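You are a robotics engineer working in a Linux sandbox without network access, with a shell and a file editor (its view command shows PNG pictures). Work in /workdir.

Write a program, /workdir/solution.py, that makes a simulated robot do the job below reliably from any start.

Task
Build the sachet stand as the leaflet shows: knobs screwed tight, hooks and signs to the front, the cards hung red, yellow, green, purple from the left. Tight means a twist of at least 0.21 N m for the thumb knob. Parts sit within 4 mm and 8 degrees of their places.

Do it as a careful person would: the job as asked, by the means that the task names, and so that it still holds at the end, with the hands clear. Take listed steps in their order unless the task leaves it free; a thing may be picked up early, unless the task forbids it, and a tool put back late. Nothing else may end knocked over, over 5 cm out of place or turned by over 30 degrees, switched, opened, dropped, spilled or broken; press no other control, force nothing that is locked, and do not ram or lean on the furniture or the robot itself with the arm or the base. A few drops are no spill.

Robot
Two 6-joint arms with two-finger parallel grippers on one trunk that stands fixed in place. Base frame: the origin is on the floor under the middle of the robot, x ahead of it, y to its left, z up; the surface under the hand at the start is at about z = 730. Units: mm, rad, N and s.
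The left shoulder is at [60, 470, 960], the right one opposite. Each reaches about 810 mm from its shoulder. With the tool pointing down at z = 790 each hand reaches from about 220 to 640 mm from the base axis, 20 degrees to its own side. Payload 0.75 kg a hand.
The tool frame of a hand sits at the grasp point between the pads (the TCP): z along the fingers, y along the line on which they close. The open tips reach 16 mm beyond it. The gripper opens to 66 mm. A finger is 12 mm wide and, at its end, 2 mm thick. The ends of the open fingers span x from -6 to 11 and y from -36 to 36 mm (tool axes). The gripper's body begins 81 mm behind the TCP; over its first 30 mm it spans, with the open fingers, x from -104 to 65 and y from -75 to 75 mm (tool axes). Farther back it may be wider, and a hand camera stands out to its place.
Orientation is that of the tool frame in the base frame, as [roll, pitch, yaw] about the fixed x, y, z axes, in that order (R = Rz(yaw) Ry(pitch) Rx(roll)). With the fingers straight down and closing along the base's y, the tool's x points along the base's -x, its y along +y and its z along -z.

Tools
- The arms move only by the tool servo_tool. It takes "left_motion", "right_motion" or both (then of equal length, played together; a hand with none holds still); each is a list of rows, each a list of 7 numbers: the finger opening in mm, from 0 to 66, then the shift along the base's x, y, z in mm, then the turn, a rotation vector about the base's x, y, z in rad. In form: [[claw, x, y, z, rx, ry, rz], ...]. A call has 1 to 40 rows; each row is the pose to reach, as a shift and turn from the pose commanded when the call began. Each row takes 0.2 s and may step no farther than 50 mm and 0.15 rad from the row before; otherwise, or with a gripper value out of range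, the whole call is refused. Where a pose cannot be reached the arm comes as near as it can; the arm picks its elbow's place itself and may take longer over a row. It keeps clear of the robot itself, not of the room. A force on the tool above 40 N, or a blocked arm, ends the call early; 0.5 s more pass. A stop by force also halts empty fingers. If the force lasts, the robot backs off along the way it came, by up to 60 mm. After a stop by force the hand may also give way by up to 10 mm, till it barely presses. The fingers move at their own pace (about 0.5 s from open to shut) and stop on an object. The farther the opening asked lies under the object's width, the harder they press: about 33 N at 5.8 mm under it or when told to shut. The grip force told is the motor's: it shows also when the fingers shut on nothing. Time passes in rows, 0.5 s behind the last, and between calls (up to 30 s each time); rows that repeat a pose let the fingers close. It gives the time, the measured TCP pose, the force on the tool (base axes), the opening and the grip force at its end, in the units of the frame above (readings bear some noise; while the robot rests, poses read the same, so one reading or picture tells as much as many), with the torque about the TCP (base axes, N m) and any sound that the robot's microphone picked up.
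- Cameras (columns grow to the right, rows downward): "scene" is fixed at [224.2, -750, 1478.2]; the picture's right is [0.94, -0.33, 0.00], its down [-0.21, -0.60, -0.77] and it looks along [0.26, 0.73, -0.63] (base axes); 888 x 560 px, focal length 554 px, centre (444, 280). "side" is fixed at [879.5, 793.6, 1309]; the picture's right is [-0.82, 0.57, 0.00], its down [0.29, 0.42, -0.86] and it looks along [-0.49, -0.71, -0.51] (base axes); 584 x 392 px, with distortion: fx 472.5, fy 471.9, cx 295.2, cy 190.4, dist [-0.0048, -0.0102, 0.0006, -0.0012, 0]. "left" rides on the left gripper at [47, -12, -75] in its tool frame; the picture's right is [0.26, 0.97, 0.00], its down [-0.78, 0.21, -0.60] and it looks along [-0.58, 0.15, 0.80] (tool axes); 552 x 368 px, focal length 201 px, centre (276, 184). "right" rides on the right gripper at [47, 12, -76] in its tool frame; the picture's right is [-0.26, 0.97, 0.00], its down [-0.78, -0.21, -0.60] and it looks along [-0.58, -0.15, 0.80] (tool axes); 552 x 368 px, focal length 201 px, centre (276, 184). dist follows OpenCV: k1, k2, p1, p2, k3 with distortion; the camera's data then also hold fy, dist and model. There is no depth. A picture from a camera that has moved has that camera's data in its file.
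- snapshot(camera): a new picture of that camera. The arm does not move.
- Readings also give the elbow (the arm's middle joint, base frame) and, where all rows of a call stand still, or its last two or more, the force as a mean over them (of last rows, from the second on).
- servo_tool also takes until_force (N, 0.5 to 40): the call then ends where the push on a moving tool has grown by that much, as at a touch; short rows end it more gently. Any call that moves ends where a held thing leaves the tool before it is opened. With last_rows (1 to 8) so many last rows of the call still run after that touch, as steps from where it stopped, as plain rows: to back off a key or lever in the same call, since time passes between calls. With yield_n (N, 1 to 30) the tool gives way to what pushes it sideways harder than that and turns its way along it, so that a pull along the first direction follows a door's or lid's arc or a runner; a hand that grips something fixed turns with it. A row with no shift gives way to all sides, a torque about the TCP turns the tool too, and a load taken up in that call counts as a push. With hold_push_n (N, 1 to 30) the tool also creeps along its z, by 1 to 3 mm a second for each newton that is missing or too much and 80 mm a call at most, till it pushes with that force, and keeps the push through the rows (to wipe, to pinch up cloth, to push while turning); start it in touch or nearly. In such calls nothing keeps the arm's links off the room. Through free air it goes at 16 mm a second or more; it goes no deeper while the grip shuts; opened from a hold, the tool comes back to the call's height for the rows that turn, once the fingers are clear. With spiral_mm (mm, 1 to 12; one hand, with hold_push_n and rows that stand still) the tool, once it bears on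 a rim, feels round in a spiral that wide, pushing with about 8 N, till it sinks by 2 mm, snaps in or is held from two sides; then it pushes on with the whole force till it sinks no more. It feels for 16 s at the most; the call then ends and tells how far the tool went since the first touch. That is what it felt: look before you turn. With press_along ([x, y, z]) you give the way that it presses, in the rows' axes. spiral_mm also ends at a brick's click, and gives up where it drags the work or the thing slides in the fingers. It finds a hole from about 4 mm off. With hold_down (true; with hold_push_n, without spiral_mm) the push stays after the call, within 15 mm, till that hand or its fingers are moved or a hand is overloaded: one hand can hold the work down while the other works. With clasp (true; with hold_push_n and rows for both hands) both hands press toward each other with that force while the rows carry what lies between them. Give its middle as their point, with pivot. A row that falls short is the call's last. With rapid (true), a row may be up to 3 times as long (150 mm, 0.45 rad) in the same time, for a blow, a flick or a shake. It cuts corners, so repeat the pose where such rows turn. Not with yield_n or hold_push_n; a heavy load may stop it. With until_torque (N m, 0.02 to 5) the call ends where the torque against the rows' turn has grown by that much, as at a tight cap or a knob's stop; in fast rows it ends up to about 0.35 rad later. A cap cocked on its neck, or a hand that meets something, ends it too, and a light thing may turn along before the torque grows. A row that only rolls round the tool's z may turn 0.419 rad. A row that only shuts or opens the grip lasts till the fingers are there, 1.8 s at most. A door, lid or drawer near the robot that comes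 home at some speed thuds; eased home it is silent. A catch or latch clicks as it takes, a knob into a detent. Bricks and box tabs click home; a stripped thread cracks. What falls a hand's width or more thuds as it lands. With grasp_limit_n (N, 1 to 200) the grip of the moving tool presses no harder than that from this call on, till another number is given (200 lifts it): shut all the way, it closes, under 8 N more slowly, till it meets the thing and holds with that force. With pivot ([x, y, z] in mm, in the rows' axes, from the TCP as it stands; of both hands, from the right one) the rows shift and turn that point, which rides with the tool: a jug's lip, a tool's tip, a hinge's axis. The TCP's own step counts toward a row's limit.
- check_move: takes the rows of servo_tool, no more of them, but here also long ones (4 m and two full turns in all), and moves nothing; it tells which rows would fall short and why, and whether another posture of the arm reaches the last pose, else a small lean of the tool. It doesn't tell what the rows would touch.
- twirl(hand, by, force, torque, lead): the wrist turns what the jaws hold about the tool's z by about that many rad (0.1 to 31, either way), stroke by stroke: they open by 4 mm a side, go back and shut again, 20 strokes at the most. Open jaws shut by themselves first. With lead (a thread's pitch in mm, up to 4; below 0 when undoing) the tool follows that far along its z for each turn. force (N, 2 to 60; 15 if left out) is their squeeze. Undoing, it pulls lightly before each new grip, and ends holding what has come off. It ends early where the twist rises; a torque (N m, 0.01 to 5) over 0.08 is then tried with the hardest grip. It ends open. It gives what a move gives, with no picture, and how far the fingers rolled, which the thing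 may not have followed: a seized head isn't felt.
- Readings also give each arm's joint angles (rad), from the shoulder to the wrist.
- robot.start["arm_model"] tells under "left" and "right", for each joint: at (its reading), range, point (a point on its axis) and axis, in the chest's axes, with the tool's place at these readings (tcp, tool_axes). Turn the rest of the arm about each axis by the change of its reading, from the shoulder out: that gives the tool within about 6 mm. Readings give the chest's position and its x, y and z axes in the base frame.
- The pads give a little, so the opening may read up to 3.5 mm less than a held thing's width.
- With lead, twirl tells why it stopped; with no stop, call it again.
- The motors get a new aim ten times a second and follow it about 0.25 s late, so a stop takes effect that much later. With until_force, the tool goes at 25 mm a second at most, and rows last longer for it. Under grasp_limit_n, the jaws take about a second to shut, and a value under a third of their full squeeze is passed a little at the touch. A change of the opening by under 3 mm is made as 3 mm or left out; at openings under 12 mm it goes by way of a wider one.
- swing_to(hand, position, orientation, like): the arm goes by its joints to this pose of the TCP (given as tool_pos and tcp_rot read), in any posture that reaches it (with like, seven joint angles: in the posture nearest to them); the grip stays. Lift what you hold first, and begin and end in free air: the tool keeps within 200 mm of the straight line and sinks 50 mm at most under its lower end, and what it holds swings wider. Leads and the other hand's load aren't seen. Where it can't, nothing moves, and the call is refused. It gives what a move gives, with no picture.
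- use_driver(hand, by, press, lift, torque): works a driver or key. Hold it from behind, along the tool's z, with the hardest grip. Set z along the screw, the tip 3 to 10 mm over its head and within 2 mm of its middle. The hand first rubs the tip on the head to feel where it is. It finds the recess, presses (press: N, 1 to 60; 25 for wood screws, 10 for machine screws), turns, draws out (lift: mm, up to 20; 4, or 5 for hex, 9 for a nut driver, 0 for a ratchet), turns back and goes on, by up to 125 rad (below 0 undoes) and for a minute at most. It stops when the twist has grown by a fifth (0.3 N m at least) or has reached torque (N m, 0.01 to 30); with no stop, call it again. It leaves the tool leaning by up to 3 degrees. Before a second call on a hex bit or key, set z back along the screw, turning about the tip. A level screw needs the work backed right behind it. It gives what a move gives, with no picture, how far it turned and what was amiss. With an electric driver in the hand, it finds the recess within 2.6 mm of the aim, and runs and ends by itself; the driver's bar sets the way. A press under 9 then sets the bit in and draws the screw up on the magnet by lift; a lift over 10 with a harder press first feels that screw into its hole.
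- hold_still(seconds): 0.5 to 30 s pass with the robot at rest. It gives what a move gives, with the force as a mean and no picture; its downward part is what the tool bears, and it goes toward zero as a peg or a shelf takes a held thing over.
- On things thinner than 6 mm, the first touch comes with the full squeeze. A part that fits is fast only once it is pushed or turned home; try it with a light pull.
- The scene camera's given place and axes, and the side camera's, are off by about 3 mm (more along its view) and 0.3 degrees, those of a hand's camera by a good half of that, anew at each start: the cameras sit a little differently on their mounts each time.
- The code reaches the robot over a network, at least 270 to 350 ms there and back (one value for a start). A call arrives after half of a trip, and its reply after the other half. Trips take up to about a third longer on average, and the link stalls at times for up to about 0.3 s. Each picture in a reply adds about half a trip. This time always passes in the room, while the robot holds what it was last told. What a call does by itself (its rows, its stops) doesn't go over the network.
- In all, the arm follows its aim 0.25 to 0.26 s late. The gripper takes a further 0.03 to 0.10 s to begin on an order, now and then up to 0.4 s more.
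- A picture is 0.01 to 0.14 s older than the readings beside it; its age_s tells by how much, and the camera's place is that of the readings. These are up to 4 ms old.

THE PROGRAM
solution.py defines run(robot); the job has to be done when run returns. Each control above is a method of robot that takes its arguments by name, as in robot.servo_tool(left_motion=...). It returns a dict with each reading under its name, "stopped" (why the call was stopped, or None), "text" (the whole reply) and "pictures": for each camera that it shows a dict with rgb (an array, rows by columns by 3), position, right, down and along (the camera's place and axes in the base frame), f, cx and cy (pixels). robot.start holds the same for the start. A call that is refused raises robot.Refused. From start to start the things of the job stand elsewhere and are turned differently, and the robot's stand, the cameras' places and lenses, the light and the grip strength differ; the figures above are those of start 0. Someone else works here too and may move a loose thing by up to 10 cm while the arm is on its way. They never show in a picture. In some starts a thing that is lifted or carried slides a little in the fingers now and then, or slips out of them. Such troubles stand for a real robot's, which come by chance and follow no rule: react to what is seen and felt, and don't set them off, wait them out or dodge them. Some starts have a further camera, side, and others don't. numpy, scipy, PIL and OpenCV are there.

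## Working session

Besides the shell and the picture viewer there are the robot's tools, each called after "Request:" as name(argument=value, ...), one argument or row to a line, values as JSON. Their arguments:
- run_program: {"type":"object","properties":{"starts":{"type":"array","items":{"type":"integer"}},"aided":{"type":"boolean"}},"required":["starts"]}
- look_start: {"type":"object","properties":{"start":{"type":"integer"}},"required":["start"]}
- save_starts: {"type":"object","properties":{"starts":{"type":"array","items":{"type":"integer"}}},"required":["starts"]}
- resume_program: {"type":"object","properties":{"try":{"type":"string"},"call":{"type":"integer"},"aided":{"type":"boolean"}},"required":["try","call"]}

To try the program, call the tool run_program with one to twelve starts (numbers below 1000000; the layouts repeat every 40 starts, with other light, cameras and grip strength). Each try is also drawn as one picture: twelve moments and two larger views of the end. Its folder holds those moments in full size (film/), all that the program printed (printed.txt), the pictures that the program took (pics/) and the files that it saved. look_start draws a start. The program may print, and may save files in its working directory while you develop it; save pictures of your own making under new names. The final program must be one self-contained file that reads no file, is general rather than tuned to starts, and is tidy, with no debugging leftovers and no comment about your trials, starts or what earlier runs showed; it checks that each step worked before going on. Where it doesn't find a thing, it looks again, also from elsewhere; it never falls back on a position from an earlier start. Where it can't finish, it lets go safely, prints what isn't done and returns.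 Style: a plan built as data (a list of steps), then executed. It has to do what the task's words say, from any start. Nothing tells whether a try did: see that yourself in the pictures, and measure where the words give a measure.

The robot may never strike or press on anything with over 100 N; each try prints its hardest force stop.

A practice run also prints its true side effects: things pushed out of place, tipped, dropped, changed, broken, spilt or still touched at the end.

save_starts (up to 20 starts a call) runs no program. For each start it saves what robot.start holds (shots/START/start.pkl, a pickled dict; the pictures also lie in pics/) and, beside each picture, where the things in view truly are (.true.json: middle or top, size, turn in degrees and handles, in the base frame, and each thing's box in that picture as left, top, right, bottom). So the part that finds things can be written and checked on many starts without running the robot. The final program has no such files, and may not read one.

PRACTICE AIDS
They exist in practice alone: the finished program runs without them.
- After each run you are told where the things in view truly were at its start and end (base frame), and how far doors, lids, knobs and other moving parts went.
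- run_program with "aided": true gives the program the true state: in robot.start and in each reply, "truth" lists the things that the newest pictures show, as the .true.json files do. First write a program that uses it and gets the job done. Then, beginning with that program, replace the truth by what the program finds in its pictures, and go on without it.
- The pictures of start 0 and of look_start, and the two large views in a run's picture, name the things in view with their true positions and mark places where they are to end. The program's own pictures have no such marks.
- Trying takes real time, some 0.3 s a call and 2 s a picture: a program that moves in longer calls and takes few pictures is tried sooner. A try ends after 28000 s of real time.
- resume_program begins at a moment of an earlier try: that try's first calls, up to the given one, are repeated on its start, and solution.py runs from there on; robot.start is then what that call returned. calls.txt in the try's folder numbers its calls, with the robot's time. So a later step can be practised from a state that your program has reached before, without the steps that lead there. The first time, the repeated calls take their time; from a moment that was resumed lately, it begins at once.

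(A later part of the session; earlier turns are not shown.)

Request:
run_program(
  starts=[1,10,20,25],
  aided=true,
)

```text
start 1: the program ran to its end; ended at 2306 s after 1122 calls; force stops 8, the hardest at 40 N; side effects: none; picture: runs/040_start1/film.png
truly, at the start (base frame, mm): sachet stand foot middle [443.0, 51.0, 755.0], turned -21.0 degrees; sachet price plate middle [353.0, -294.0, 764.0], turned -93.0 degrees; cross bar middle [402.0, 473.0, 746.0], turned 173.0 degrees; square post middle [575.0, 388.0, 851.0], turned -87.0 degrees; square post middle [578.0, 319.0, 851.0], turned -87.0 degrees; display hook middle [390.0, 375.0, 754.0], turned -87.0 degrees; display hook middle [392.0, 327.0, 754.0], turned -87.0 degrees; display hook middle [394.0, 279.0, 754.0], turned -87.0 degrees; display hook middle [396.0, 231.0, 754.0], turned -87.0 degrees; spice header middle [442.0, -299.0, 769.0], turned -93.0 degrees; chilli sachet card middle [569.0, -274.0, 813.0], turned -93.0 degrees; turmeric sachet card middle [562.0, -402.0, 813.0], turned -93.0 degrees; mint sachet card middle [572.0, -210.0, 813.0], turned -93.0 degrees; masala sachet card middle [565.0, -338.0, 813.0], turned -93.0 degrees; thumb knob middle [586.0, 254.0, 746.0], turned -87.0 degrees; thumb knob middle [500.0, 244.0, 746.0], turned -132.0 degrees
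truly, at the end (base frame, mm): sachet stand foot middle [322.0, -4.0, 755.0], turned -93.0 degrees; sachet price plate middle [276.0, -2.0, 764.0], turned -93.0 degrees; cross bar middle [350.0, -7.0, 945.0], turned -94.0 degrees; square post middle [343.0, -140.0, 851.0], turned -94.0 degrees; square post middle [360.0, 128.0, 851.0], turned -94.0 degrees; display hook middle [310.0, -35.0, 953.0], turned -94.0 degrees; display hook middle [319.0, 89.0, 953.0], turned -94.0 degrees; display hook middle [306.0, -97.0, 953.0], turned -94.0 degrees; display hook middle [314.0, 27.0, 953.0], turned -94.0 degrees; spice header middle [442.0, -299.0, 769.0], turned -93.0 degrees; chilli sachet card middle [314.0, 89.0, 897.0], turned -93.0 degrees; turmeric sachet card middle [311.0, 26.0, 897.0], turned -91.0 degrees; mint sachet card middle [331.0, 73.0, 742.0], turned 13.0 degrees; masala sachet card middle [566.0, -338.0, 813.0], turned -93.0 degrees; thumb knob middle [342.0, -140.0, 960.0], turned 139.0 degrees; thumb knob middle [359.0, 128.0, 960.0], turned 92.0 degrees
failed at 16 hang the green card

start 10: the program ran to its end; ended at 677 s after 203 calls; force stops 0; side effects: none; picture: runs/040_start10/film.png
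truly, at the start (base frame, mm): sachet stand foot middle [420.0, -86.0, 755.0], turned -176.0 degrees; sachet price plate middle [320.0, -411.0, 764.0], turned -93.0 degrees; cross bar middle [460.0, 371.0, 753.0], turned 3.0 degrees; square post middle [573.0, 323.0, 851.0], turned -87.0 degrees; square post middle [576.0, 253.0, 851.0], turned -87.0 degrees; display hook middle [387.0, 309.0, 754.0], turned -87.0 degrees; display hook middle [390.0, 261.0, 754.0], turned -87.0 degrees; display hook middle [392.0, 213.0, 754.0], turned -87.0 degrees; display hook middle [394.0, 166.0, 754.0], turned -87.0 degrees; spice header middle [410.0, -415.0, 769.0], turned -93.0 degrees; chilli sachet card middle [536.0, -389.0, 813.0], turned -93.0 degrees; turmeric sachet card middle [530.0, -517.0, 813.0], turned -93.0 degrees; mint sachet card middle [539.0, -325.0, 813.0], turned -93.0 degrees; masala sachet card middle [533.0, -453.0, 813.0], turned -93.0 degrees; thumb knob middle [584.0, 188.0, 746.0], turned -87.0 degrees; thumb knob middle [499.0, 177.0, 746.0], turned -23.0 degrees
truly, at the end (base frame, mm): sachet stand foot middle [420.0, -86.0, 755.0], turned -176.0 degrees; sachet price plate middle [320.0, -411.0, 764.0], turned -93.0 degrees; cross bar middle [486.0, 407.0, 753.0], turned 13.0 degrees; square post middle [605.0, 379.0, 851.0], turned -77.0 degrees; square post middle [621.0, 311.0, 851.0], turned -77.0 degrees; display hook middle [425.0, 334.0, 754.0], turned -77.0 degrees; display hook middle [436.0, 287.0, 754.0], turned -77.0 degrees; display hook middle [446.0, 240.0, 753.0], turned -77.0 degrees; display hook middle [457.0, 194.0, 753.0], turned -77.0 degrees; spice header middle [410.0, -415.0, 769.0], turned -93.0 degrees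; chilli sachet card middle [536.0, -389.0, 813.0], turned -93.0 degrees; turmeric sachet card middle [530.0, -517.0, 813.0], turned -93.0 degrees; mint sachet card middle [539.0, -325.0, 813.0], turned -93.0 degrees; masala sachet card middle [533.0, -453.0, 813.0], turned -93.0 degrees; thumb knob middle [639.0, 248.0, 746.0], turned -78.0 degrees; thumb knob middle [558.0, 223.0, 746.0], turned -13.0 degrees
failed at 0 find the parts

start 20: the program ran to its end; ended at 2413 s after 1288 calls; force stops 0; side effects: none; picture: runs/040_start20/film.png
truly, at the start (base frame, mm): sachet stand foot middle [435.0, 32.0, 755.0], turned -180.0 degrees; sachet price plate middle [323.0, -275.0, 764.0], turned -84.0 degrees; cross bar middle [500.0, 445.0, 745.0], turned 94.0 degrees; square post middle [565.0, 388.0, 851.0], turned -93.0 degrees; square post middle [562.0, 319.0, 851.0], turned -93.0 degrees; display hook middle [380.0, 393.0, 754.0], turned -93.0 degrees; display hook middle [377.0, 345.0, 754.0], turned -93.0 degrees; display hook middle [375.0, 297.0, 754.0], turned -93.0 degrees; display hook middle [372.0, 249.0, 754.0], turned -93.0 degrees; spice header middle [413.0, -266.0, 769.0], turned -84.0 degrees; chilli sachet card middle [534.0, -222.0, 813.0], turned -84.0 degrees; turmeric sachet card middle [547.0, -349.0, 813.0], turned -84.0 degrees; mint sachet card middle [528.0, -158.0, 813.0], turned -84.0 degrees; masala sachet card middle [540.0, -286.0, 813.0], turned -84.0 degrees; thumb knob middle [563.0, 253.0, 746.0], turned -93.0 degrees; thumb knob middle [493.0, 257.0, 746.0], turned -93.0 degrees
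truly, at the end (base frame, mm): sachet stand foot middle [317.0, 31.0, 755.0], turned -95.0 degrees; sachet price plate middle [271.0, 35.0, 764.0], turned -95.0 degrees; cross bar middle [346.0, 29.0, 945.0], turned -95.0 degrees; square post middle [335.0, -105.0, 851.0], turned -96.0 degrees; square post middle [358.0, 162.0, 851.0], turned -96.0 degrees; display hook middle [311.0, 64.0, 953.0], turned -95.0 degrees; display hook middle [299.0, -60.0, 953.0], turned -95.0 degrees; display hook middle [305.0, 2.0, 953.0], turned -95.0 degrees; display hook middle [317.0, 125.0, 953.0], turned -95.0 degrees; spice header middle [355.0, 28.0, 972.0], turned -95.0 degrees; chilli sachet card middle [310.0, 126.0, 897.0], turned -95.0 degrees; turmeric sachet card middle [305.0, 65.0, 897.0], turned -96.0 degrees; mint sachet card middle [300.0, 2.0, 897.0], turned -95.0 degrees; masala sachet card middle [295.0, -59.0, 897.0], turned -96.0 degrees; thumb knob middle [358.0, 162.0, 960.0], turned 136.0 degrees; thumb knob middle [335.0, -105.0, 960.0], turned -44.0 degrees
done; cpu 124

start 25: the program ran to its end; ended at 1354 s after 724 calls; force stops 3, the hardest at 60 N; side effects: staff pile was pushed out of place; sachet bar is still touched; sachet knob is still touched; picture: runs/040_start25/film.png
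truly, at the start (base frame, mm): sachet stand foot middle [447.0, -9.0, 755.0], turned -62.0 degrees; sachet price plate middle [347.0, -356.0, 764.0], turned -95.0 degrees; cross bar middle [508.0, 449.0, 750.0], turned -164.0 degrees; square post middle [561.0, 365.0, 851.0], turned -87.0 degrees; square post middle [564.0, 295.0, 851.0], turned -87.0 degrees; display hook middle [406.0, 358.0, 750.0], turned -84.0 degrees; display hook middle [378.0, 302.0, 754.0], turned -87.0 degrees; display hook middle [380.0, 255.0, 754.0], turned -87.0 degrees; display hook middle [383.0, 207.0, 754.0], turned -87.0 degrees; spice header middle [437.0, -364.0, 769.0], turned -95.0 degrees; chilli sachet card middle [564.0, -342.0, 813.0], turned -95.0 degrees; turmeric sachet card middle [554.0, -469.0, 813.0], turned -95.0 degrees; mint sachet card middle [570.0, -278.0, 813.0], turned -95.0 degrees; masala sachet card middle [559.0, -406.0, 813.0], turned -95.0 degrees; thumb knob middle [573.0, 230.0, 746.0], turned -87.0 degrees; thumb knob middle [519.0, 209.0, 746.0], turned 83.0 degrees
truly, at the end (base frame, mm): sachet stand foot middle [317.0, -282.0, 755.0], turned -107.0 degrees; sachet price plate middle [272.0, -269.0, 764.0], turned -107.0 degrees; cross bar middle [328.0, -291.0, 950.0], turned -99.0 degrees; square post middle [348.0, -159.0, 861.0], turned -136.0 degrees; square post middle [307.0, -421.0, 851.0], turned 163.0 degrees; display hook middle [407.0, 358.0, 750.0], turned -84.0 degrees; display hook middle [378.0, 302.0, 754.0], turned -87.0 degrees; display hook middle [381.0, 255.0, 754.0], turned -87.0 degrees; display hook middle [383.0, 207.0, 754.0], turned -87.0 degrees; spice header middle [469.0, -506.0, 769.0], turned -54.0 degrees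; chilli sachet card middle [550.0, -408.0, 813.0], turned -54.0 degrees; turmeric sachet card middle [627.0, -510.0, 813.0], turned -54.0 degrees; mint sachet card middle [512.0, -356.0, 813.0], turned -54.0 degrees; masala sachet card middle [587.0, -460.0, 813.0], turned -54.0 degrees; thumb knob middle [573.0, 230.0, 746.0], turned -87.0 degrees; thumb knob middle [350.0, -161.0, 978.0], turned -24.0 degrees
failed at 6 set the right knob on its stud
```

```bash
cd /workdir; cat > G <<'E'
#!/bin/bash
# G run start [from-call] [lines]: log without looks
awk -v f=${3:-0} '{c=$1; gsub(/\[/,"",c); if (c+0>=f || $0 !~ /^\[/) print}' /workdir/runs/$(printf %03d $1)_start$2/log.txt | grep -v "  look \|  roll \|  found \|  way " | head -${4:-60} | cut -c1-${5:-170}
E
chmod +x G; grep -h "!!\|SHIFTED\|<" runs/040_start1/log.txt | cut -c1-200 | head -40; echo; ./G 40 10 0 40
```

```text
[43 96]   <servo_tool> row 3 (left hand): the force on the tool passed its limit at 40 N (the readings are from after the stop)
[46 99]   <servo_tool> row 3 (left hand): the force on the tool passed its limit at 40 N (the readings are from after the stop)
[49 102]   <servo_tool> row 5 (left hand): the force on the tool passed its limit at 40 N (the readings are from after the stop)
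[52 105]   <servo_tool> row 3 (left hand): the force on the tool passed its limit at 40 N (the readings are from after the stop)
[65 124] !! bring the foot within reach: the foot is not between the fingers
[83 165]   <servo_tool> row 4 (right hand): the force on the tool passed its limit at 40 N (the readings are from after the stop)
[86 168]   <servo_tool> row 4 (right hand): the force on the tool passed its limit at 40 N (the readings are from after the stop)
[89 170]   <servo_tool> row 4 (right hand): the force on the tool passed its limit at 40 N (the readings are from after the stop)
[92 174]   <servo_tool> row 5 (right hand): the force on the tool passed its limit at 40 N (the readings are from after the stop)
[190 362] SHIFTED post 1
[190 362] !! stand the right post in its socket: the post 1 does not sit in its place
[216 417] SHIFTED post 1
[232 449] SHIFTED post 1
[285 555] SHIFTED post 2
[305 598] SHIFTED bar
[456 901] SHIFTED knob 2
[464 917] SHIFTED knob 2
[618 1244] SHIFTED hook 1
[622 1251] SHIFTED hook 1
[628 1266] SHIFTED hook 1
[633 1272] SHIFTED hook 1
[636 1276] SHIFTED hook 1
[647 1302] SHIFTED hook 1
[683 1376] !! put a hook into hole 3: the hook 1 does not go in
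[748 1487] !! put a hook into hole 3: the hook 1 does not go in
[817 1604] !! put a hook into hole 3: the hook 1 does not go in
[833 1631] SHIFTED hook 1
[886 1744] SHIFTED hook 2
[905 1781] SHIFTED hook 2
[977 1926] SHIFTED yellow card
[992 1950] SHIFTED green card
[1003 1976] SHIFTED green card
[1016 1995] !! hang the green card: the green card is not where it was
[1042 2074] !! hang the green card: the green card is not to be seen
[1047 2089] !! hang the green card: the green card is not where it was
[1067 2148] !! hang the green card: the green card is not to be seen
[1072 2164] !! hang the green card: the green card is not where it was
[1092 2222] !! hang the green card: the green card is not to be seen
[1096 2230] !! hang the green card: the green card is not where it was
[1122 2306] !! hang the green card: the green card is not to be seen

[0 0] == 0 find the parts
[0 0]   decide right tray True 8 [2.3 2.4] [2.4 2.4]
[0 0]   decide left tray True 8 [2.5 1.2] [2.4 1.2]
[0 0]   decide foot True 8 [3.1 3.8] [3.8 3.1]
[7 17]   decide right tray True 1 [3.2 2.3 2.3]
[10 26]   decide left tray True 1 [ 2.2 -0.   2.5  1.2]
[13 37]   decide foot True 1 [ 5.1 -0.  -0.   3.1  3.7]
[15 46]   decide plate True 1 [-0.   1.4 -0.   1.4  0.5  1.1]
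[15 46]   decide header True 1 [ 4.4  2.2 -0.   2.2  1.   1.5]
[15 46]   decide red card True 4 [ 2.6  1.5 -0.   1.2  0.9  0.8] [-2.7]
[15 46]   decide yellow card True 4 [ 3.6  1.5 -0.   0.6  0.6  1.5] [-2.8]
[15 46]   decide green card True 4 [ 2.5  1.2 -0.   1.9  1.   1.1] [-2.9]
[15 46]   decide purple card True 4 [ 2.9  1.5 -0.   1.4  1.1  1.2] [-2.1]
[20 60]   decide post 1 False 1 [-2.]
[20 60]   decide post 1 False 12 [ 3.9 -0.7 -0.  -0.  -1.2  0.6] [ 3.4 -0.7 -0.  -0.  -1.   0.7]
[22 67]   decide post 1 False 5 [ 2.3  3.7 -0.8 -0.  -1.3 -0.3] [ 1.5 -0.4  0.7 -0.  -0.4  0.8]
[24 72]   decide post 1 True 6 [ 0.2  2.4  4.4 -0.7 -0.6  0.3] [ 2.   2.   3.4 -0.8 -0.7 -0.2]
[24 72]   decide post 2 False 1 [-2.7]
[24 72]   decide post 2 False 12 [ 2.   1.5 -0.7 -0.8 -0.2  0.5] [ 2.2 -0.  -0.7 -1.3  1.   0.5]
[26 79]   decide post 2 False 5 [-1.2] [-0.7 -0.6]
[28 84]   decide post 2 False 4 [ 0.6 -1.7] [-0.5 -0.7]
[30 90]   decide post 2 False 4 [-0.1 -1.1] [ 0.3 -0.  -0.  -0.  -1.1 -1.1]
[32 96]   decide post 2 False 4 [ 1.4 -3.3] [ 1.6 -3.7]
[34 105]   decide post 2 False 4 [ 1.7  1.6 -0.  -0.   0.2 -0.3] [ 1.2  2.3 -0.  -0.  -0.  -0.5]
[37 118] !! find the parts: the post 2 is not to be seen
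[39 121]   decide right tray True 8 [2.3 2.9] [2.3 2.9]
[39 121]   decide left tray True 8 [2.4 0.9] [2.4 0.9]
[39 121]   decide foot True 8 [3.8 3. ] [3.8 3. ]
[43 133]   decide right tray True 1 [4.  2.3 2.9]
[46 146]   decide left tray False 1 [-4.2]
[46 146]   decide left tray False 12 [-0.4  1.6 -2.2] [-0.2 -0.9]
[48 150]   decide left tray False 7 [-0.3 -0.6 -0.1] [-0.7 -0.3]
[51 163]   decide left tray False 4 [ 2.  -1.9 -2.1] [ 2.4 -2.1 -3.1]
[53 170]   decide left tray False 4 [ 5.2  2.7 -2.4 -1.6 -2.  -2.7] [ 5.2  2.6 -2.4 -1.6 -2.  -2.7]
[55 175]   decide left tray False 4 [-0.2  5.2  2.6 -2.4 -1.9 -2.6] [-0.2 -0.8]
[57 182]   decide left tray False 4 [-0.  -0.2  5.2  2.6 -1.9 -2.7] [-0.1 -0.3 -0.7]
[59 190] !! find the parts: the left tray is not to be seen
[61 193]   decide right tray True 8 [2.4 2.9] [2.3 2.9]
[61 193]   decide left tray True 8 [2.4 1.2] [1.1 2.5]
[61 193]   decide foot True 8 [3.8 3. ] [3.7 3. ]
```

```bash
cd /workdir && ls && wc -l src/*.py dev/*.py && ls runs | tail -8
```

```text
G
L
build.py
dev
mont.py
pics
runs
shots
solution.py
src
start0
summ.py
v
    99 src/a_maths.py
    76 src/b_kinematics.py
   144 src/c_shape.py
   122 src/d_parts.py
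   108 src/e_picture.py
   324 src/f_estimate.py
   146 src/g_arm.py
   282 src/h_cell.py
   359 src/i_find.py
    69 src/j_hands.py
   198 src/k_foot.py
   169 src/l_seat.py
    98 src/m_ways.py
    43 src/n_bar.py
    61 src/o_knobs.py
    44 src/p_cards.py
   180 src/z_job.py
    36 dev/base.py
    43 dev/cal1.py
    50 dev/cal2.py
    28 dev/cal3.py
    14 dev/core.py
    24 dev/dry.py
    40 dev/dryall.py
    11 dev/dryfoot.py
     6 dev/ed.py
     8 dev/err1.py
    69 dev/hooks.py
    79 dev/kin.py
    67 dev/log.py
    51 dev/shapes0.py
    12 dev/surv.py
    15 dev/t_mat.py
    27 dev/why.py
    14 dev/x1.py
     8 dev/x10.py
    17 dev/x11.py
    27 dev/x12.py
    89 dev/x2.py
     3 dev/x3.py
    17 dev/x4.py
    12 dev/x5.py
     8 dev/x6.py
    16 dev/x7.py
    17 dev/x8.py
    11 dev/x9.py
  3341 total
039_start22
039_start28
039_start29
039_start4
040_start1
040_start10
040_start20
040_start25
```

```bash
cd /workdir && cat src/z_job.py
```

```text
# ---------------------------------------------------------------- the job

LEFT, RIGHT = 0, 1
SIGN_SEATS = {"plate": PLATE_SEAT, "header": Seat("bar", pose((0, SLOT_Y, 4)), 10, (75, 0, 0), (1.5, 0), (2.5, 0), (6, 0), (0, 8))}


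@dataclass
class Errand:
    """A part on its way: the hand that carries it, the seat that it goes to next, and whether that is its last."""
    name: str
    hand: str
    seat: Seat
    last: bool


class Job(CardWork):
    def __init__(self, robot):
        super().__init__(robot)
        self.fitted, self.shunned, self.errand = {}, [], None

    def spare(self, kind):
        return [n for n in self.things() if kind_of(n) == kind and n not in self.fitted.values()]

    def unsettle(self):
        """Whatever was touched may have given way a little; the frame sways in its sockets."""
        for name in BASES:
            self.estimate.loosen(name, spread(0.5, 0, 0, 0.15))
        if "bar" in self.fitted:
            self.estimate.loosen("bar", spread(1.5, 0.1, 0.1, 0.3))
            for side in (LEFT, RIGHT):
                self.estimate.loosen(self.fitted["post", side], spread(0, 0.4, 0, 0), pose(POST_LENGTH * Z))

    def hook_under(self, name):
        parent = self.estimate.frames[name].parent
        return parent if parent and kind_of(parent) == "hook" else None

    def freed(self, name):
        """The pose in which a part has come free of where it is."""
        if self.hook_under(name):
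            return self.pose(name) @ card_seat(self.hook_under(name)).approach(22)
        return shifted(self.pose(name), (KINDS[kind_of(name)].snug + 8) * Z)

    def pick_up(self, names, goals, relays):
        ways = {n: self.way_for(n, self.freed(n), goals, relays, self.shunned) for n in ([self.errand.name] if self.errand else names)}
        name = min(ways, key=lambda n: ways[n][0])
        if ways[name][0] == np.inf:
            raise Trouble(f"no hand can take the {name} to its place")
        ((hand, number, seat), *later), kind, hook = ways[name][1], KINDS[kind_of(name)], self.hook_under(name)
        self.errand = Errand(name, hand, seat, not later)
        self.shunned.append((name, hand, number))
        self.park(OTHER[hand])
        self.unsettle()
        self.take(hand, name, kind.grips[number], kind)
        if hook:
            self.unhang(hand, hook)
        else:
            self.lift(hand, kind.snug, 25)

    def bring(self, role, names, goals, relays=lambda name: ()):
        """Takes one of these parts to one of the goals. It goes on from wherever an earlier attempt left the part."""
        for _ in range(6):
            if len(self.free_hands()) == 2:
                self.pick_up(names, goals, relays)
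            errand = self.errand
            self.unsettle()
            getattr(self, errand.seat.skill)(errand.hand, errand.seat)
            self.let_go(errand.hand, errand.seat, KINDS[kind_of(errand.name)].opening)
            self.shunned = []
            if errand.last:
                self.fitted[role], self.errand = errand.name, None
                return
        raise Trouble(f"the {self.errand.name} does not get to its place")

    def vacant(self, seats):
        """Those of the seats that hold no part."""
        parts = np.array([self.pose(n)[:3, 3] for n in self.things() if n not in BASES])
        return [seat for seat in seats if norm(parts - seat.frame(self.estimate)[:3, 3], axis=1).min() > 14]

    def fit_sign(self, name):
        self.bring(name, [name], [SIGN_SEATS[name]])

    def fit_post(self, side):
        self.bring(("post", side), self.spare("post"), socket_seats(side), lambda name: self.vacant(socket_seats(LEFT) * side))

    def fit_bar(self):
        self.bring("bar", ["bar"], [stud_seat(SOCKETS[RIGHT][0])], self.free_places)
        for side in (LEFT, RIGHT):
            post = self.fitted["post", side]
            R = self.estimate.relative(post, "bar")[:3, :3]
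            self.estimate.put(post, "bar", pose((SOCKETS[side][0], 0, 0), R) @ pose(-POST_LENGTH * Z), np.zeros(6))
            self.estimate.loosen(post, spread(0.4, 0.8, 0.2, 1.5), pose(POST_LENGTH * Z))

    def fit_knob(self, side):
        stud = knob_seats(self.fitted["post", LEFT])[::2] * side
        self.bring(("knob", side), self.spare("knob"), knob_seats(self.fitted["post", side])[::2], lambda name: self.vacant(stud))

    def tighten(self, side):
        self.unsettle()
        self.screw(self.fitted["knob", side])

    def fit_hook(self, number):
        *holes, goal = [hole_seat("bar", x, HOOK_Y, BAR_THICKNESS) for x in HOOK_HOLES[:number + 1]]
        holes += [hole_seat("left tray", *guess.base[:3, 3]) for guess in HOOK_RACK]
        self.bring(("hook", number), self.spare("hook"), [goal], lambda name: self.vacant(holes))

    def fit_card(self, number):
        goal, *hooks = [card_seat(self.fitted["hook", n]) for n in range(number, 4)]
        self.bring(("card", number), [COLOURS[number] + " card"], [goal], lambda name: self.vacant(hooks))

    def clear_hands(self):
        for hand in HANDS:
            self.park(hand)

    def withdraw(self, hand):
        """Takes the strain off a hand and draws it back from whatever it is near."""
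        arm = self.arms[hand]
        self.rest(hand)
        if not arm.held and arm.opening == 0:
            self.fingers(hand, float(np.clip(arm.gap + 16, 20, 66)))
        if self.clearance(hand, [arm.q], self.obstacles(hand))[0] < 12:
            T = arm.true_pose()
            if not arm.held:
                self.slide(hand, backed(T, 40))
            elif kind_of(arm.held) == "card":
                self.slide(hand, shifted(T, -45 * self.pose(arm.held)[:3, 1]))
            else:
                self.lift(hand, KINDS[kind_of(arm.held)].snug)

    def recover(self, trouble):
        for hand in HANDS:
            self.withdraw(hand)
        if isinstance(trouble, Lost):
            self.refind(trouble.name)

    def carry_out(self, step):
        """Tries a step until it has worked; tells whether it has."""
        trouble = None
        for _ in range(8):
            try:
                if trouble:
                    self.recover(trouble)
                step.action(self, *step.arguments)
                return True
            except (Trouble, self.robot.Refused) as error:
                trouble = error
                print(f"{step.title}: {error}")
        return False


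@dataclass
class Step:
    title: str
    action: callable
    arguments: tuple = ()


SIDES = {"right": RIGHT, "left": LEFT}
PLAN = [
    Step("find the parts", Job.survey),
    Step("bring the foot within reach", Job.bring_foot),
    Step("put the price plate into its holder", Job.fit_sign, ("plate",)),
    *(Step(f"stand the {word} post in its socket", Job.fit_post, (side,)) for word, side in SIDES.items()),
    Step("lay the cross bar on the posts", Job.fit_bar),
    *(step for word, side in SIDES.items() for step in (Step(f"set the {word} knob on its stud", Job.fit_knob, (side,)),
                                                        Step(f"screw the {word} knob tight", Job.tighten, (side,)))),
    *(Step(f"put a hook into hole {number + 1}", Job.fit_hook, (number,)) for number in (3, 2, 1, 0)),
    *(Step(f"hang the {colour} card", Job.fit_card, (number,)) for number, colour in enumerate(COLOURS)),
    Step("put the header into the bar's slot", Job.fit_sign, ("header",)),
    Step("take the hands clear", Job.clear_hands)]


def run(robot):
    job = Job(robot)
    for number, step in enumerate(PLAN):
        if not job.carry_out(step):
            print("Not done:", "; ".join(step.title for step in PLAN[number:]))
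            return
    print("The stand is built.")
```

```bash
cd /workdir && wc -c src/*.py && cat src/g_arm.py src/h_cell.py
```

```text
  2165 src/a_maths.py
  3357 src/b_kinematics.py
  6861 src/c_shape.py
  6315 src/d_parts.py
  5828 src/e_picture.py
 17208 src/f_estimate.py
  7977 src/g_arm.py
 14356 src/h_cell.py
 20168 src/i_find.py
  3342 src/j_hands.py
 11346 src/k_foot.py
  9156 src/l_seat.py
  5495 src/m_ways.py
  2120 src/n_bar.py
  2956 src/o_knobs.py
  2158 src/p_cards.py
  7687 src/z_job.py
128495 total


# ---------------------------------------------------------------- one arm: its errors and its friction

OFFSET_DOUBT = rad([1.3, 1.3, 1.6, 3, 3, 3])
FLEX_DOUBT = rad([0, 1.0, 1.0, 0.8, 0.8, 0])
WANDER = rad([0.22, 0.22, 0.28, 0.5, 0.5, 0.5])
USUAL_FRICTION = rad([[0, 0, 0.15, 0], [0, 0, 0.3, 0.8], [0, 0, 0.2, 0.2], [0, 0, 0.15, 0], [0, 0, 0.17, 0], [0, 0, 0.1, 0]])
FRICTION_DOUBT = rad([[.04, 0, .07, 0], [.15, .8, .15, .5], [.12, .5, .1, .15], [.06, .25, .07, 0], [.08, .25, .07, 0], [.05, 0, .05, 0]])
SLIP = rad(0.17)
STIFFNESS = 1000.0 * np.array([150, 140, 150, 55, 60, 14])


def read_pose(reading, hand):
    return pose(reading[hand + "_tool_pos"], Rotation.from_euler("xyz", reading[hand + "_tcp_rot"]).as_matrix())


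def camera_pose(data):
    return pose(data["position"], Rotation.from_matrix(np.c_[data["right"], data["down"], data["along"]]).as_matrix())


class Arm:
    """The readings q are off from the true joint angles by errors that the pictures bring to light.

    A moving joint comes to rest short of its command by its sag, plus or minus its play. Both have a fixed part and
    one that grows with the load, and all four are learnt.
    """

    def __init__(self, hand, estimate, start):
        self.hand, self.tool, self.estimate = hand, hand + " tool", estimate
        self.columns = estimate.grow(np.r_[OFFSET_DOUBT, FLEX_DOUBT, WANDER, 1.5, 1.5, 1.5])
        self.errors = np.zeros(21)
        estimate.arms[self.tool] = self
        self.q, self.load = None, None
        self.read(start)
        self.command, self.in_step = read_pose(start, hand), False
        self.opening, self.held, self.grasp = min(self.gap, 66.0), None, 0.0
        self.friction, self.friction_doubt = USUAL_FRICTION.copy(), np.array([np.diag(d ** 2) for d in FRICTION_DOUBT])
        self.doubt_sag(0.6)

    def read(self, reading):
        angles = np.array(reading[self.hand + "_joint angles"])[[0, 1, 3, 4, 5, 6]]
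        other = inverse(self.hand, read_pose(reading, self.hand))
        self.note(angles + (other - angles) / 2 * (np.abs(other - angles).max() < 0.01))
        self.gap, self.squeeze = reading[self.hand + "_finger_gap"], reading[self.hand + "_grasp_force"]
        self.force = np.array(reading[self.hand + "_wrist_force"])
        self.twist = -read_pose(reading, self.hand)[:3, 2] @ reading[self.hand + "_torque"]

    def note(self, q):
        """Takes a new reading; the farther the joints went, the less is known of their passing errors."""
        if self.q is not None:
            way = np.abs(q - self.q)
            keep = np.exp(-(way.sum() / 6 + way) / 1.2 - 0.04 * np.minimum(way / rad(0.5), 1) - 0.002)
            rows, P = slice(self.columns.start + 12, self.columns.start + 18), self.estimate.P
            P[rows] *= keep[:, None]
            P[:, rows] *= keep
            P[rows, rows] += np.diag(WANDER ** 2 * (1 - keep ** 2))
            self.errors[12:18] *= keep
        self.q, self.load = q, gravity_load(self.hand, q)

    def deviation(self, load, errors):
        return errors[:6] + errors[6:12] * load + errors[12:18]

    def true_pose(self, step=None):
        errors = self.errors if step is None else self.errors + step[self.columns]
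        return shifted(forward(self.hand, self.q + self.deviation(self.load, errors)), errors[18:])

    def twists(self):
        J = jacobian(self.hand, self.q + self.deviation(self.load, self.errors), -self.errors[18:])
        return np.hstack([J, J * self.load, J, np.eye(6)[:, :3]])

    def solve(self, T):
        """The readings at which the tool truly has this pose."""
        q = inverse(self.hand, shifted(T, -self.errors[18:]))
        return q - self.deviation(gravity_load(self.hand, q), self.errors)

    def pose_at(self, q):
        return shifted(forward(self.hand, q + self.deviation(gravity_load(self.hand, q), self.errors)), self.errors[18:])

    def boxes(self, q, gap):
        """The room that the arm truly takes at these readings; the gripper's boxes come first."""
        upper, fore, tool = links(self.hand, q + self.deviation(self.load, self.errors))[:3]
        parts = [placed(tool, gripper_boxes(gap)), placed(fore, FOREARM_BOXES), placed(upper, UPPER_ARM_BOXES)]
        if self.held:
            parts.append(placed(tool @ self.estimate.relative(self.held, self.tool), SHAPES[self.held].boxes))
        return placed(pose(self.errors[18:]), np.concatenate(parts))

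    def lead(self, q, way=0.0):
        """How far beyond these readings the command must lie for joints that go this way; for no way, to hold still."""
        load = gravity_load(self.hand, q)
        sag, loaded_sag, play, loaded_play = self.friction.T
        return sag + loaded_sag * load + way * np.maximum(play + loaded_play * np.abs(load), rad(0.04))

    def pressing(self, point, force):
        """What to add to the joint commands for a point of the tool to press with this force."""
        return jacobian(self.hand, self.q, apply(forward(self.hand, self.q), point))[:3].T @ force / STIFFNESS

    def doubt_sag(self, degrees):
        """Forgets the fixed part of the sag, which also stands for any error in the command that is on record."""
        self.friction[:, 0], self.friction_doubt[:, 0], self.friction_doubt[:, :, 0] = 0, 0, 0
        self.friction_doubt[:, 0, 0] = FRICTION_DOUBT[:, 0] ** 2 + rad(degrees) ** 2

    def commands(self, path):
        """Joint commands under which the readings follow a path, and the way each joint was going at its end."""
        commands, way = [], np.zeros(6)
        steps = np.diff(path, axis=0, prepend=[self.q])
        moving = np.abs(steps).sum(0) > 0.6 * SLIP
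        for q, step in zip(path, steps):
            way = np.where(moving & (np.abs(step) > 1e-5), np.sign(step), way)
            commands.append(q + self.lead(q, way))
        return commands, way

    def learn(self, before, command, way):
        """Corrects the friction figures by where a free move came to rest."""
        travel = self.q - before
        way = np.where((way == 0) & (np.abs(travel) > 0.4 * SLIP), np.sign(travel), way)
        drift = min(np.abs(travel).sum(), 1) * (1 if self.in_step else 5) + 0.15
        for j in range(6):
            C = self.friction_doubt[j] + np.diag([drift * FRICTION_DOUBT[j, 0], 0, 0.2 * FRICTION_DOUBT[j, 2], 0]) ** 2
            a = np.array([1, self.load[j], way[j], way[j] * abs(self.load[j])])
            misfit = command[j] - self.q[j] - a @ self.friction[j]
            if way[j] and (abs(travel[j]) > 0.4 * SLIP or misfit * way[j] > 0):
                gain = C @ a / (a @ C @ a + SLIP ** 2)
                self.friction[j] += gain * np.clip(misfit, -rad(2), rad(2))
                C = C - np.outer(gain, a @ C)
            self.friction_doubt[j] = C
        if self.in_step:
            self.friction[:, 0] = np.clip(self.friction[:, 0], -2 * FRICTION_DOUBT[:, 0], 2 * FRICTION_DOUBT[:, 0])

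    def fewest_joints(self, T, point, tolerance):
        """Readings that bring the tool near a close pose. Each joint that moves slips a little, so few are moved.

        The tolerance is a matrix that scales the misfit of the point and of the turn to one.
        """
        now = self.true_pose()
        wanted = tolerance @ np.r_[apply(T, point) - apply(now, point), difference(now, T)[1]]
        J = tolerance @ jacobian(self.hand, self.q, apply(forward(self.hand, self.q), point))
        best, least = np.zeros(6), wanted @ wanted
        for code in range(1, 64):
            chosen = np.array([code >> j & 1 for j in range(6)], bool)
            step = np.zeros(6)
            step[chosen] = np.linalg.solve(J[:, chosen].T @ J[:, chosen] + 1e-3 * np.eye(chosen.sum()), J[:, chosen].T @ wanted)
            cost = np.sum((wanted - J @ step) ** 2) + SLIP ** 2 * np.sum(J[:, chosen] ** 2)
            if cost < least and np.abs(step[chosen]).min() > 0.8 * SLIP:
                best, least = step, cost
        return self.q + best, float(np.sqrt(wanted @ wanted))


# ---------------------------------------------------------------- moving and looking

class Trouble(Exception):
    """A step did not go as it should."""


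class Lost(Trouble):
    """A thing is not where it was taken to be."""

    def __init__(self, name, how="is not where it was"):
        super().__init__(f"the {name} {how}")
        self.name = name


def tolerance(across, along, tilt, spin=None, axis=Z):
    """A matrix that scales a misfit to one: mm across and along an axis, degrees away from it and about it."""
    lengthwise = np.outer(unit(axis), unit(axis))
    crosswise, out = np.eye(3) - lengthwise, np.zeros((6, 6))
    out[:3, :3] = crosswise / across + lengthwise / along
    out[3:, 3:] = crosswise / rad(tilt) + lengthwise / rad(tilt if spin is None else spin)
    return out


def between(A, B, share, point=(0, 0, 0)):
    """A pose on the way from A to B, along which a point that rides with them goes straight."""
    R = turn(share * difference(A, B)[1]) @ A[:3, :3]
    return pose((1 - share) * apply(A, point) + share * apply(B, point) - R @ np.asarray(point, float), R)


class Cell:
    """The robot, and the estimate of it and of the things around it."""

    def __init__(self, robot):
        self.robot, self.estimate = robot, Estimate()
        self.arms = {hand: Arm(hand, self.estimate, robot.start) for hand in HANDS}
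        self.grey, self.fixed, self.views = {}, np.zeros((0, 5, 3)), []
        self.random = np.random.default_rng(1)
        for camera, data in robot.start["pictures"].items():
            self.grey[camera] = grey_level(data["rgb"])
            if camera in HANDS:
                self.calibrate(self.arms[camera], data)
            else:
                self.estimate.put(camera, None, camera_pose(data), spread(2.5, 0.25, 4.5))

    def calibrate(self, arm, data):
        """Finds where a hand's camera sits from the outline of that hand's fingers."""
        self.estimate.put(arm.hand, arm.tool, inv(arm.command) @ camera_pose(data), spread(1.6, 0.2, 2.3))
        self.estimate.put("fingers", arm.tool, np.eye(4), spread(0.15, 0.05), fingers_shape(arm.gap))
        fit = self.estimate.fit(Picture(arm.hand, data, self.grey[arm.hand]), ["fingers"])
        if fit.share > 0.6:
            self.estimate.accept(fit)
        self.estimate.frames["fingers"].shape = None

    def pose(self, name):
        return self.estimate.pose(name)

    def things(self):
        return [name for name, frame in self.estimate.frames.items() if frame.shape and frame.shown]

    # ------------------------------------------------------------ commands

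    def call(self, control, **arguments):
        reply = getattr(self.robot, control)(**arguments)
        for arm in self.arms.values():
            arm.read(reply)
        for hand, arm in self.arms.items():
            if arm.held and arm.opening == 0 and arm.gap < 0.4 * arm.grasp:
                self.lose_step(hand)
                raise Lost(self.release(hand, None), "slipped out of the fingers")
        return reply

    def release(self, hand, parent):
        arm = self.arms[hand]
        name, arm.held = arm.held, None
        self.estimate.attach(name, parent)
        return name

    def send(self, hand, commands, **options):
        """Plays joint commands, one a row; steps that are too long for a row are divided. Tells why it stopped early."""
        arm, poses = self.arms[hand], []
        for q in commands:
            last, T = poses[-1] if poses else arm.command, forward(hand, q)
            shift, swing = difference(last, T)
            count = int(max(norm(shift) / 48, norm(swing) / 0.145)) + 1
            poses += [between(last, T, (i + 1) / count) for i in range(count)]
        for first in range(0, len(poses), 40):
            part = poses[first:first + 40]
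            rows = [[float(v) for v in np.r_[(arm.opening, *difference(arm.command, T))]] for T in part]
            reply = self.call("servo_tool", **{hand + "_motion": rows}, **options)
            arm.command = part[-1]
            if reply["stopped"]:
                self.lose_step(hand)
                return reply["stopped"]
        return None

    def lose_step(self, hand):
        """After a call that moved the command by itself, takes it to lie where the arm rests."""
        arm = self.arms[hand]
        arm.doubt_sag(1.0)
        arm.command, arm.in_step = forward(hand, arm.q), False

    def regain_step(self, hand):
        """Sets the command anew as a whole pose, the one that holds the arm where it is."""
        arm = self.arms[hand]
        sag = arm.lead(arm.q) - arm.friction[:, 0]
        T = forward(hand, arm.q + sag)
        try:
            self.call("swing_to", hand=hand, position=T[:3, 3].tolist(), like=np.insert(arm.q, 2, 0).tolist(),
                      orientation=Rotation.from_matrix(T[:3, :3]).as_euler("xyz").tolist())
        except self.robot.Refused:
            return
        arm.command, arm.in_step = T, True
        arm.doubt_sag(0)

    def follow(self, hand, path):
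        """Moves the readings along a path through free air, then eases the command so that the joints do not creep."""
        arm = self.arms[hand]
        before, (commands, way) = arm.q, arm.commands(path)
        stopped = self.send(hand, [*commands, commands[-1], commands[-1], path[-1] + arm.lead(path[-1])])
        if stopped:
            raise Trouble(f"the {hand} arm was stopped: {stopped}")
        arm.learn(before, commands[-1], way)

    def urge(self, hand, path, extra=0.0):
        """Follows a path as far as what the tool touches allows; the extra is added to the commands and stays."""
        commands = list(np.array(self.arms[hand].commands(path)[0]) + extra)
        return self.send(hand, commands + commands[-1:])

    def rest(self, hand, rows=1, **options):
        """Commands the arm to where it is, so that it presses on nothing; the fingers go to their opening."""
        arm = self.arms[hand]
        return self.send(hand, [arm.q + arm.lead(arm.q)] * rows, **options)

    def fingers(self, hand, opening, **options):
        arm = self.arms[hand]
        arm.opening = opening
        self.call("servo_tool", **{hand + "_motion": [[float(opening), 0, 0, 0, 0, 0, 0]] * 2}, **options)
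        return arm.gap

    def roll(self, hand, angle, **options):
        """Turns the tool about its own axis by the wrist's last joint alone."""
        arm = self.arms[hand]
        count = int(abs(angle) / (0.4 if arm.in_step else 0.14)) + 1
        rows = [[float(v) for v in np.r_[arm.opening, 0, 0, 0, angle * (i + 1) / count * arm.command[:3, 2]]] for i in range(count)]
        reply = self.call("servo_tool", **{hand + "_motion": (rows + rows[-1:])[:40]}, **options)
        arm.command = arm.command @ pose(R=Rz(angle * min(40 / count, 1)))
        if reply["stopped"]:
            self.lose_step(hand)

    def line(self, hand, T, pace=12.0, point=(0, 0, 0)):
        """Readings along the straight way to a true pose, pace mm apart."""
        arm = self.arms[hand]
        now = arm.true_pose()
        count = int(max(norm(apply(T, point) - apply(now, point)) / pace, norm(difference(now, T)[1]) / (0.006 * pace))) + 1
        path = [arm.solve(between(now, T, (i + 1) / count, point)) for i in range(count)]
        if min(map(joint_room, path)) < -0.02 or np.abs(np.diff([arm.q, *path], axis=0)).max() > 0.6:
            raise Trouble(f"the {hand} arm cannot go straight there")
        return path

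    def slide(self, hand, T, pace=12.0, point=(0, 0, 0)):
        self.follow(hand, self.line(hand, T, pace, point))

    def settle(self, hand, T, within, point=(0, 0, 0), tries=5):
        """Nudges the tool toward a close pose until its misfit is within the tolerance; gives the misfit that is left."""
        arm = self.arms[hand]
        for attempt in range(tries + 1):
            q, misfit = arm.fewest_joints(T, point, within)
            if misfit < 1 or attempt == tries or np.array_equal(q, arm.q):
                return misfit
            count = int(np.abs(q - arm.q).max() / rad(2.5)) + 1
            self.follow(hand, np.linspace(arm.q, q, count + 1)[1:])

    # ------------------------------------------------------------ keeping clear

    def obstacles(self, hand, ignore=()):
        other = self.arms[OTHER[hand]]
        skip = {*ignore, self.arms[hand].held, other.held}
        parts = [placed(self.pose(n), SHAPES[n].boxes) for n in self.things() if n not in skip]
        return np.concatenate([TRUNK, self.fixed, *parts, *([] if other.hand in skip else [other.boxes(other.q, other.gap)])])

    def clearance(self, hand, path, obstacles, gap=None):
        """The least distance from the obstacles at each point of a path."""
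        arm = self.arms[hand]
        boxes = np.concatenate([arm.boxes(q, arm.gap if gap is None else gap) for q in path])
        return separation(boxes, obstacles).reshape(len(path), -1).min(1)

    def route(self, hand, goal):
        """Corners of a short way in joint space that keeps its distance, less so near ends that lie closer than that."""
        arm, obstacles, nodes, verdicts = self.arms[hand], self.obstacles(hand), [self.arms[hand].q, goal], {}
        tips, room = np.array([forward(hand, q)[:3, 3] for q in nodes]), self.clearance(hand, nodes, obstacles)

        def clear(path):
            away = norm(np.array([forward(hand, q)[:3, 3] for q in path])[:, None] - tips, axis=2)
            needed = np.minimum((np.minimum(room - 2, 15) + 0.12 * np.maximum(away - 15, 0)).min(1), margin)
            return bool(np.all(self.clearance(hand, path, obstacles) >= needed))

        def passable(i, j):
            if (i, j) not in verdicts:
                path = np.linspace(nodes[i], nodes[j], int(lengths[i, j] / 25) + 2)
                verdicts[i, j] = verdicts[j, i] = all(clear(path[k::4]) for k in (2, 0, 1, 3))
                lengths[i, j] = lengths[j, i] = lengths[i, j] * verdicts[i, j]
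            return verdicts[i, j]

        def detour():
            q = nodes[0] + np.clip(self.random.uniform(-1, 2), 0, 1) * (goal - nodes[0])
            T = arm.pose_at(self.random.choice(nodes) if self.random.random() < 0.3 else q)
            ways = [Z, -T[:3, 2], *(self.random.normal(size=(2, 3)) * 0.7 + Z + unit((shoulder(hand) - T[:3, 3]) * [1, 1, 0]) / 2)]
            return arm.solve(shifted(T, 320 / 12 ** self.random.random() * unit(self.random.choice(ways))))

        for margin in (22, 22, 22, 16, 12):
            verdicts = {leg: verdict for leg, verdict in verdicts.items() if verdict or margin == 22}
            lengths = np.abs(np.array(nodes)[:, None] - nodes) @ [600, 600, 450, 200, 200, 120] + 80
            for leg in verdicts:
                lengths[leg] *= verdicts[leg]
            while (toward := dijkstra(lengths, indices=1, return_predecessors=True)[1])[0] >= 0:
                way = [0]
                while way[-1] != 1:
                    way.append(toward[way[-1]])
                if all(passable(*leg) for leg in sorted(zip(way, way[1:]), key=min)):
                    return [nodes[i] for i in way[1:]]
            nodes += [q for q in (detour() for _ in range(70)) if joint_room(q) > 0.02 and clear([q])]
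        raise Trouble(f"no clear way for the {hand} arm")

    def travel(self, hand, T, pace=40.0):
        """Takes the tool to a true pose by a clear way."""
        arm = self.arms[hand]
        goal = arm.solve(T)
        if joint_room(goal) < 0:
            raise Trouble(f"the {hand} arm does not reach there")
        if not arm.in_step and self.clearance(hand, [arm.q], self.obstacles(hand))[0] > 20:
            self.regain_step(hand)
        path = [arm.q]
        for corner in self.route(hand, goal):
            a, b = path[-1], corner
            if np.abs(b - a).max() > 1e-6:
                dense = np.array([forward(hand, q) for q in np.linspace(a, b, 9)])
                steps = np.array([list(map(norm, difference(A, B))) for A, B in zip(dense, dense[1:])]).sum(0)
                count = int(1.25 * max(steps[0] / pace, steps[1] / (0.0033 * pace))) + 1
                share = np.linspace(0, 1, count + 1)[1:]
                path += list(a + np.outer(share - 0.12 * np.sin(2 * np.pi * share), b - a))
        self.follow(hand, path[1:] or [goal])

    # ------------------------------------------------------------ pictures

    def snap(self, camera):
        return self.picture(camera, self.robot.snapshot(camera=camera)["pictures"][camera])

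    def picture(self, camera, data):
        """Wraps a camera's data, with the arms blocked out."""
        picture, eye = Picture(camera, data, self.grey[camera]), inv(self.pose(camera))
        for hand, arm in self.arms.items():
            if hand == camera:
                hulls = [apply(arm.true_pose(), (np.array(h) + [0, arm.gap / 2, 0]) * [1, s, 1]) for h in FINGER_OUTLINES for s in (-1, 1)]
            else:
                boxes = arm.boxes(arm.q, arm.gap)[:len(gripper_boxes(0)) + 3]
                boxes[:, 4] += 2
                hulls = corners(boxes)
            for hull in hulls:
                points = apply(eye, hull)
                if hand == camera or points[:, 2].min() > 10:
                    pixels = np.clip(picture.project(points), -9e3, 9e3).astype(np.int32)
                    cv2.fillConvexPoly(picture.blocked, cv2.convexHull(pixels), 1)
        picture.blocked = cv2.dilate(picture.blocked, np.ones((7, 7), np.uint8))
        return picture

    def look(self, camera, names, picture=None, least=0.45):
        """Fits the named things to a picture; those that it bears out correct the estimate. Gives the fit."""
        picture = picture or self.snap(camera)
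        first = self.estimate.fit(picture, names)
        if first.merit < 0.6:
            first = max(first, self.estimate.fit(picture, names, 4), key=lambda fit: fit.merit)
        fit = first
        for _ in range(2):
            good = [n for n in fit.counts if fit.counts[n] >= 5 and fit.support[n] >= least]
            if len(good) == sum(count >= 5 for count in fit.counts.values()) or not good:
                break
            fit = self.estimate.fit(picture, good)
        if good and fit.merit > 0.51:
            self.estimate.accept(fit)
        return Fit(fit.step, fit.shrink, fit.surprise, {**first.support, **fit.support}, {**first.counts, **fit.counts})
```

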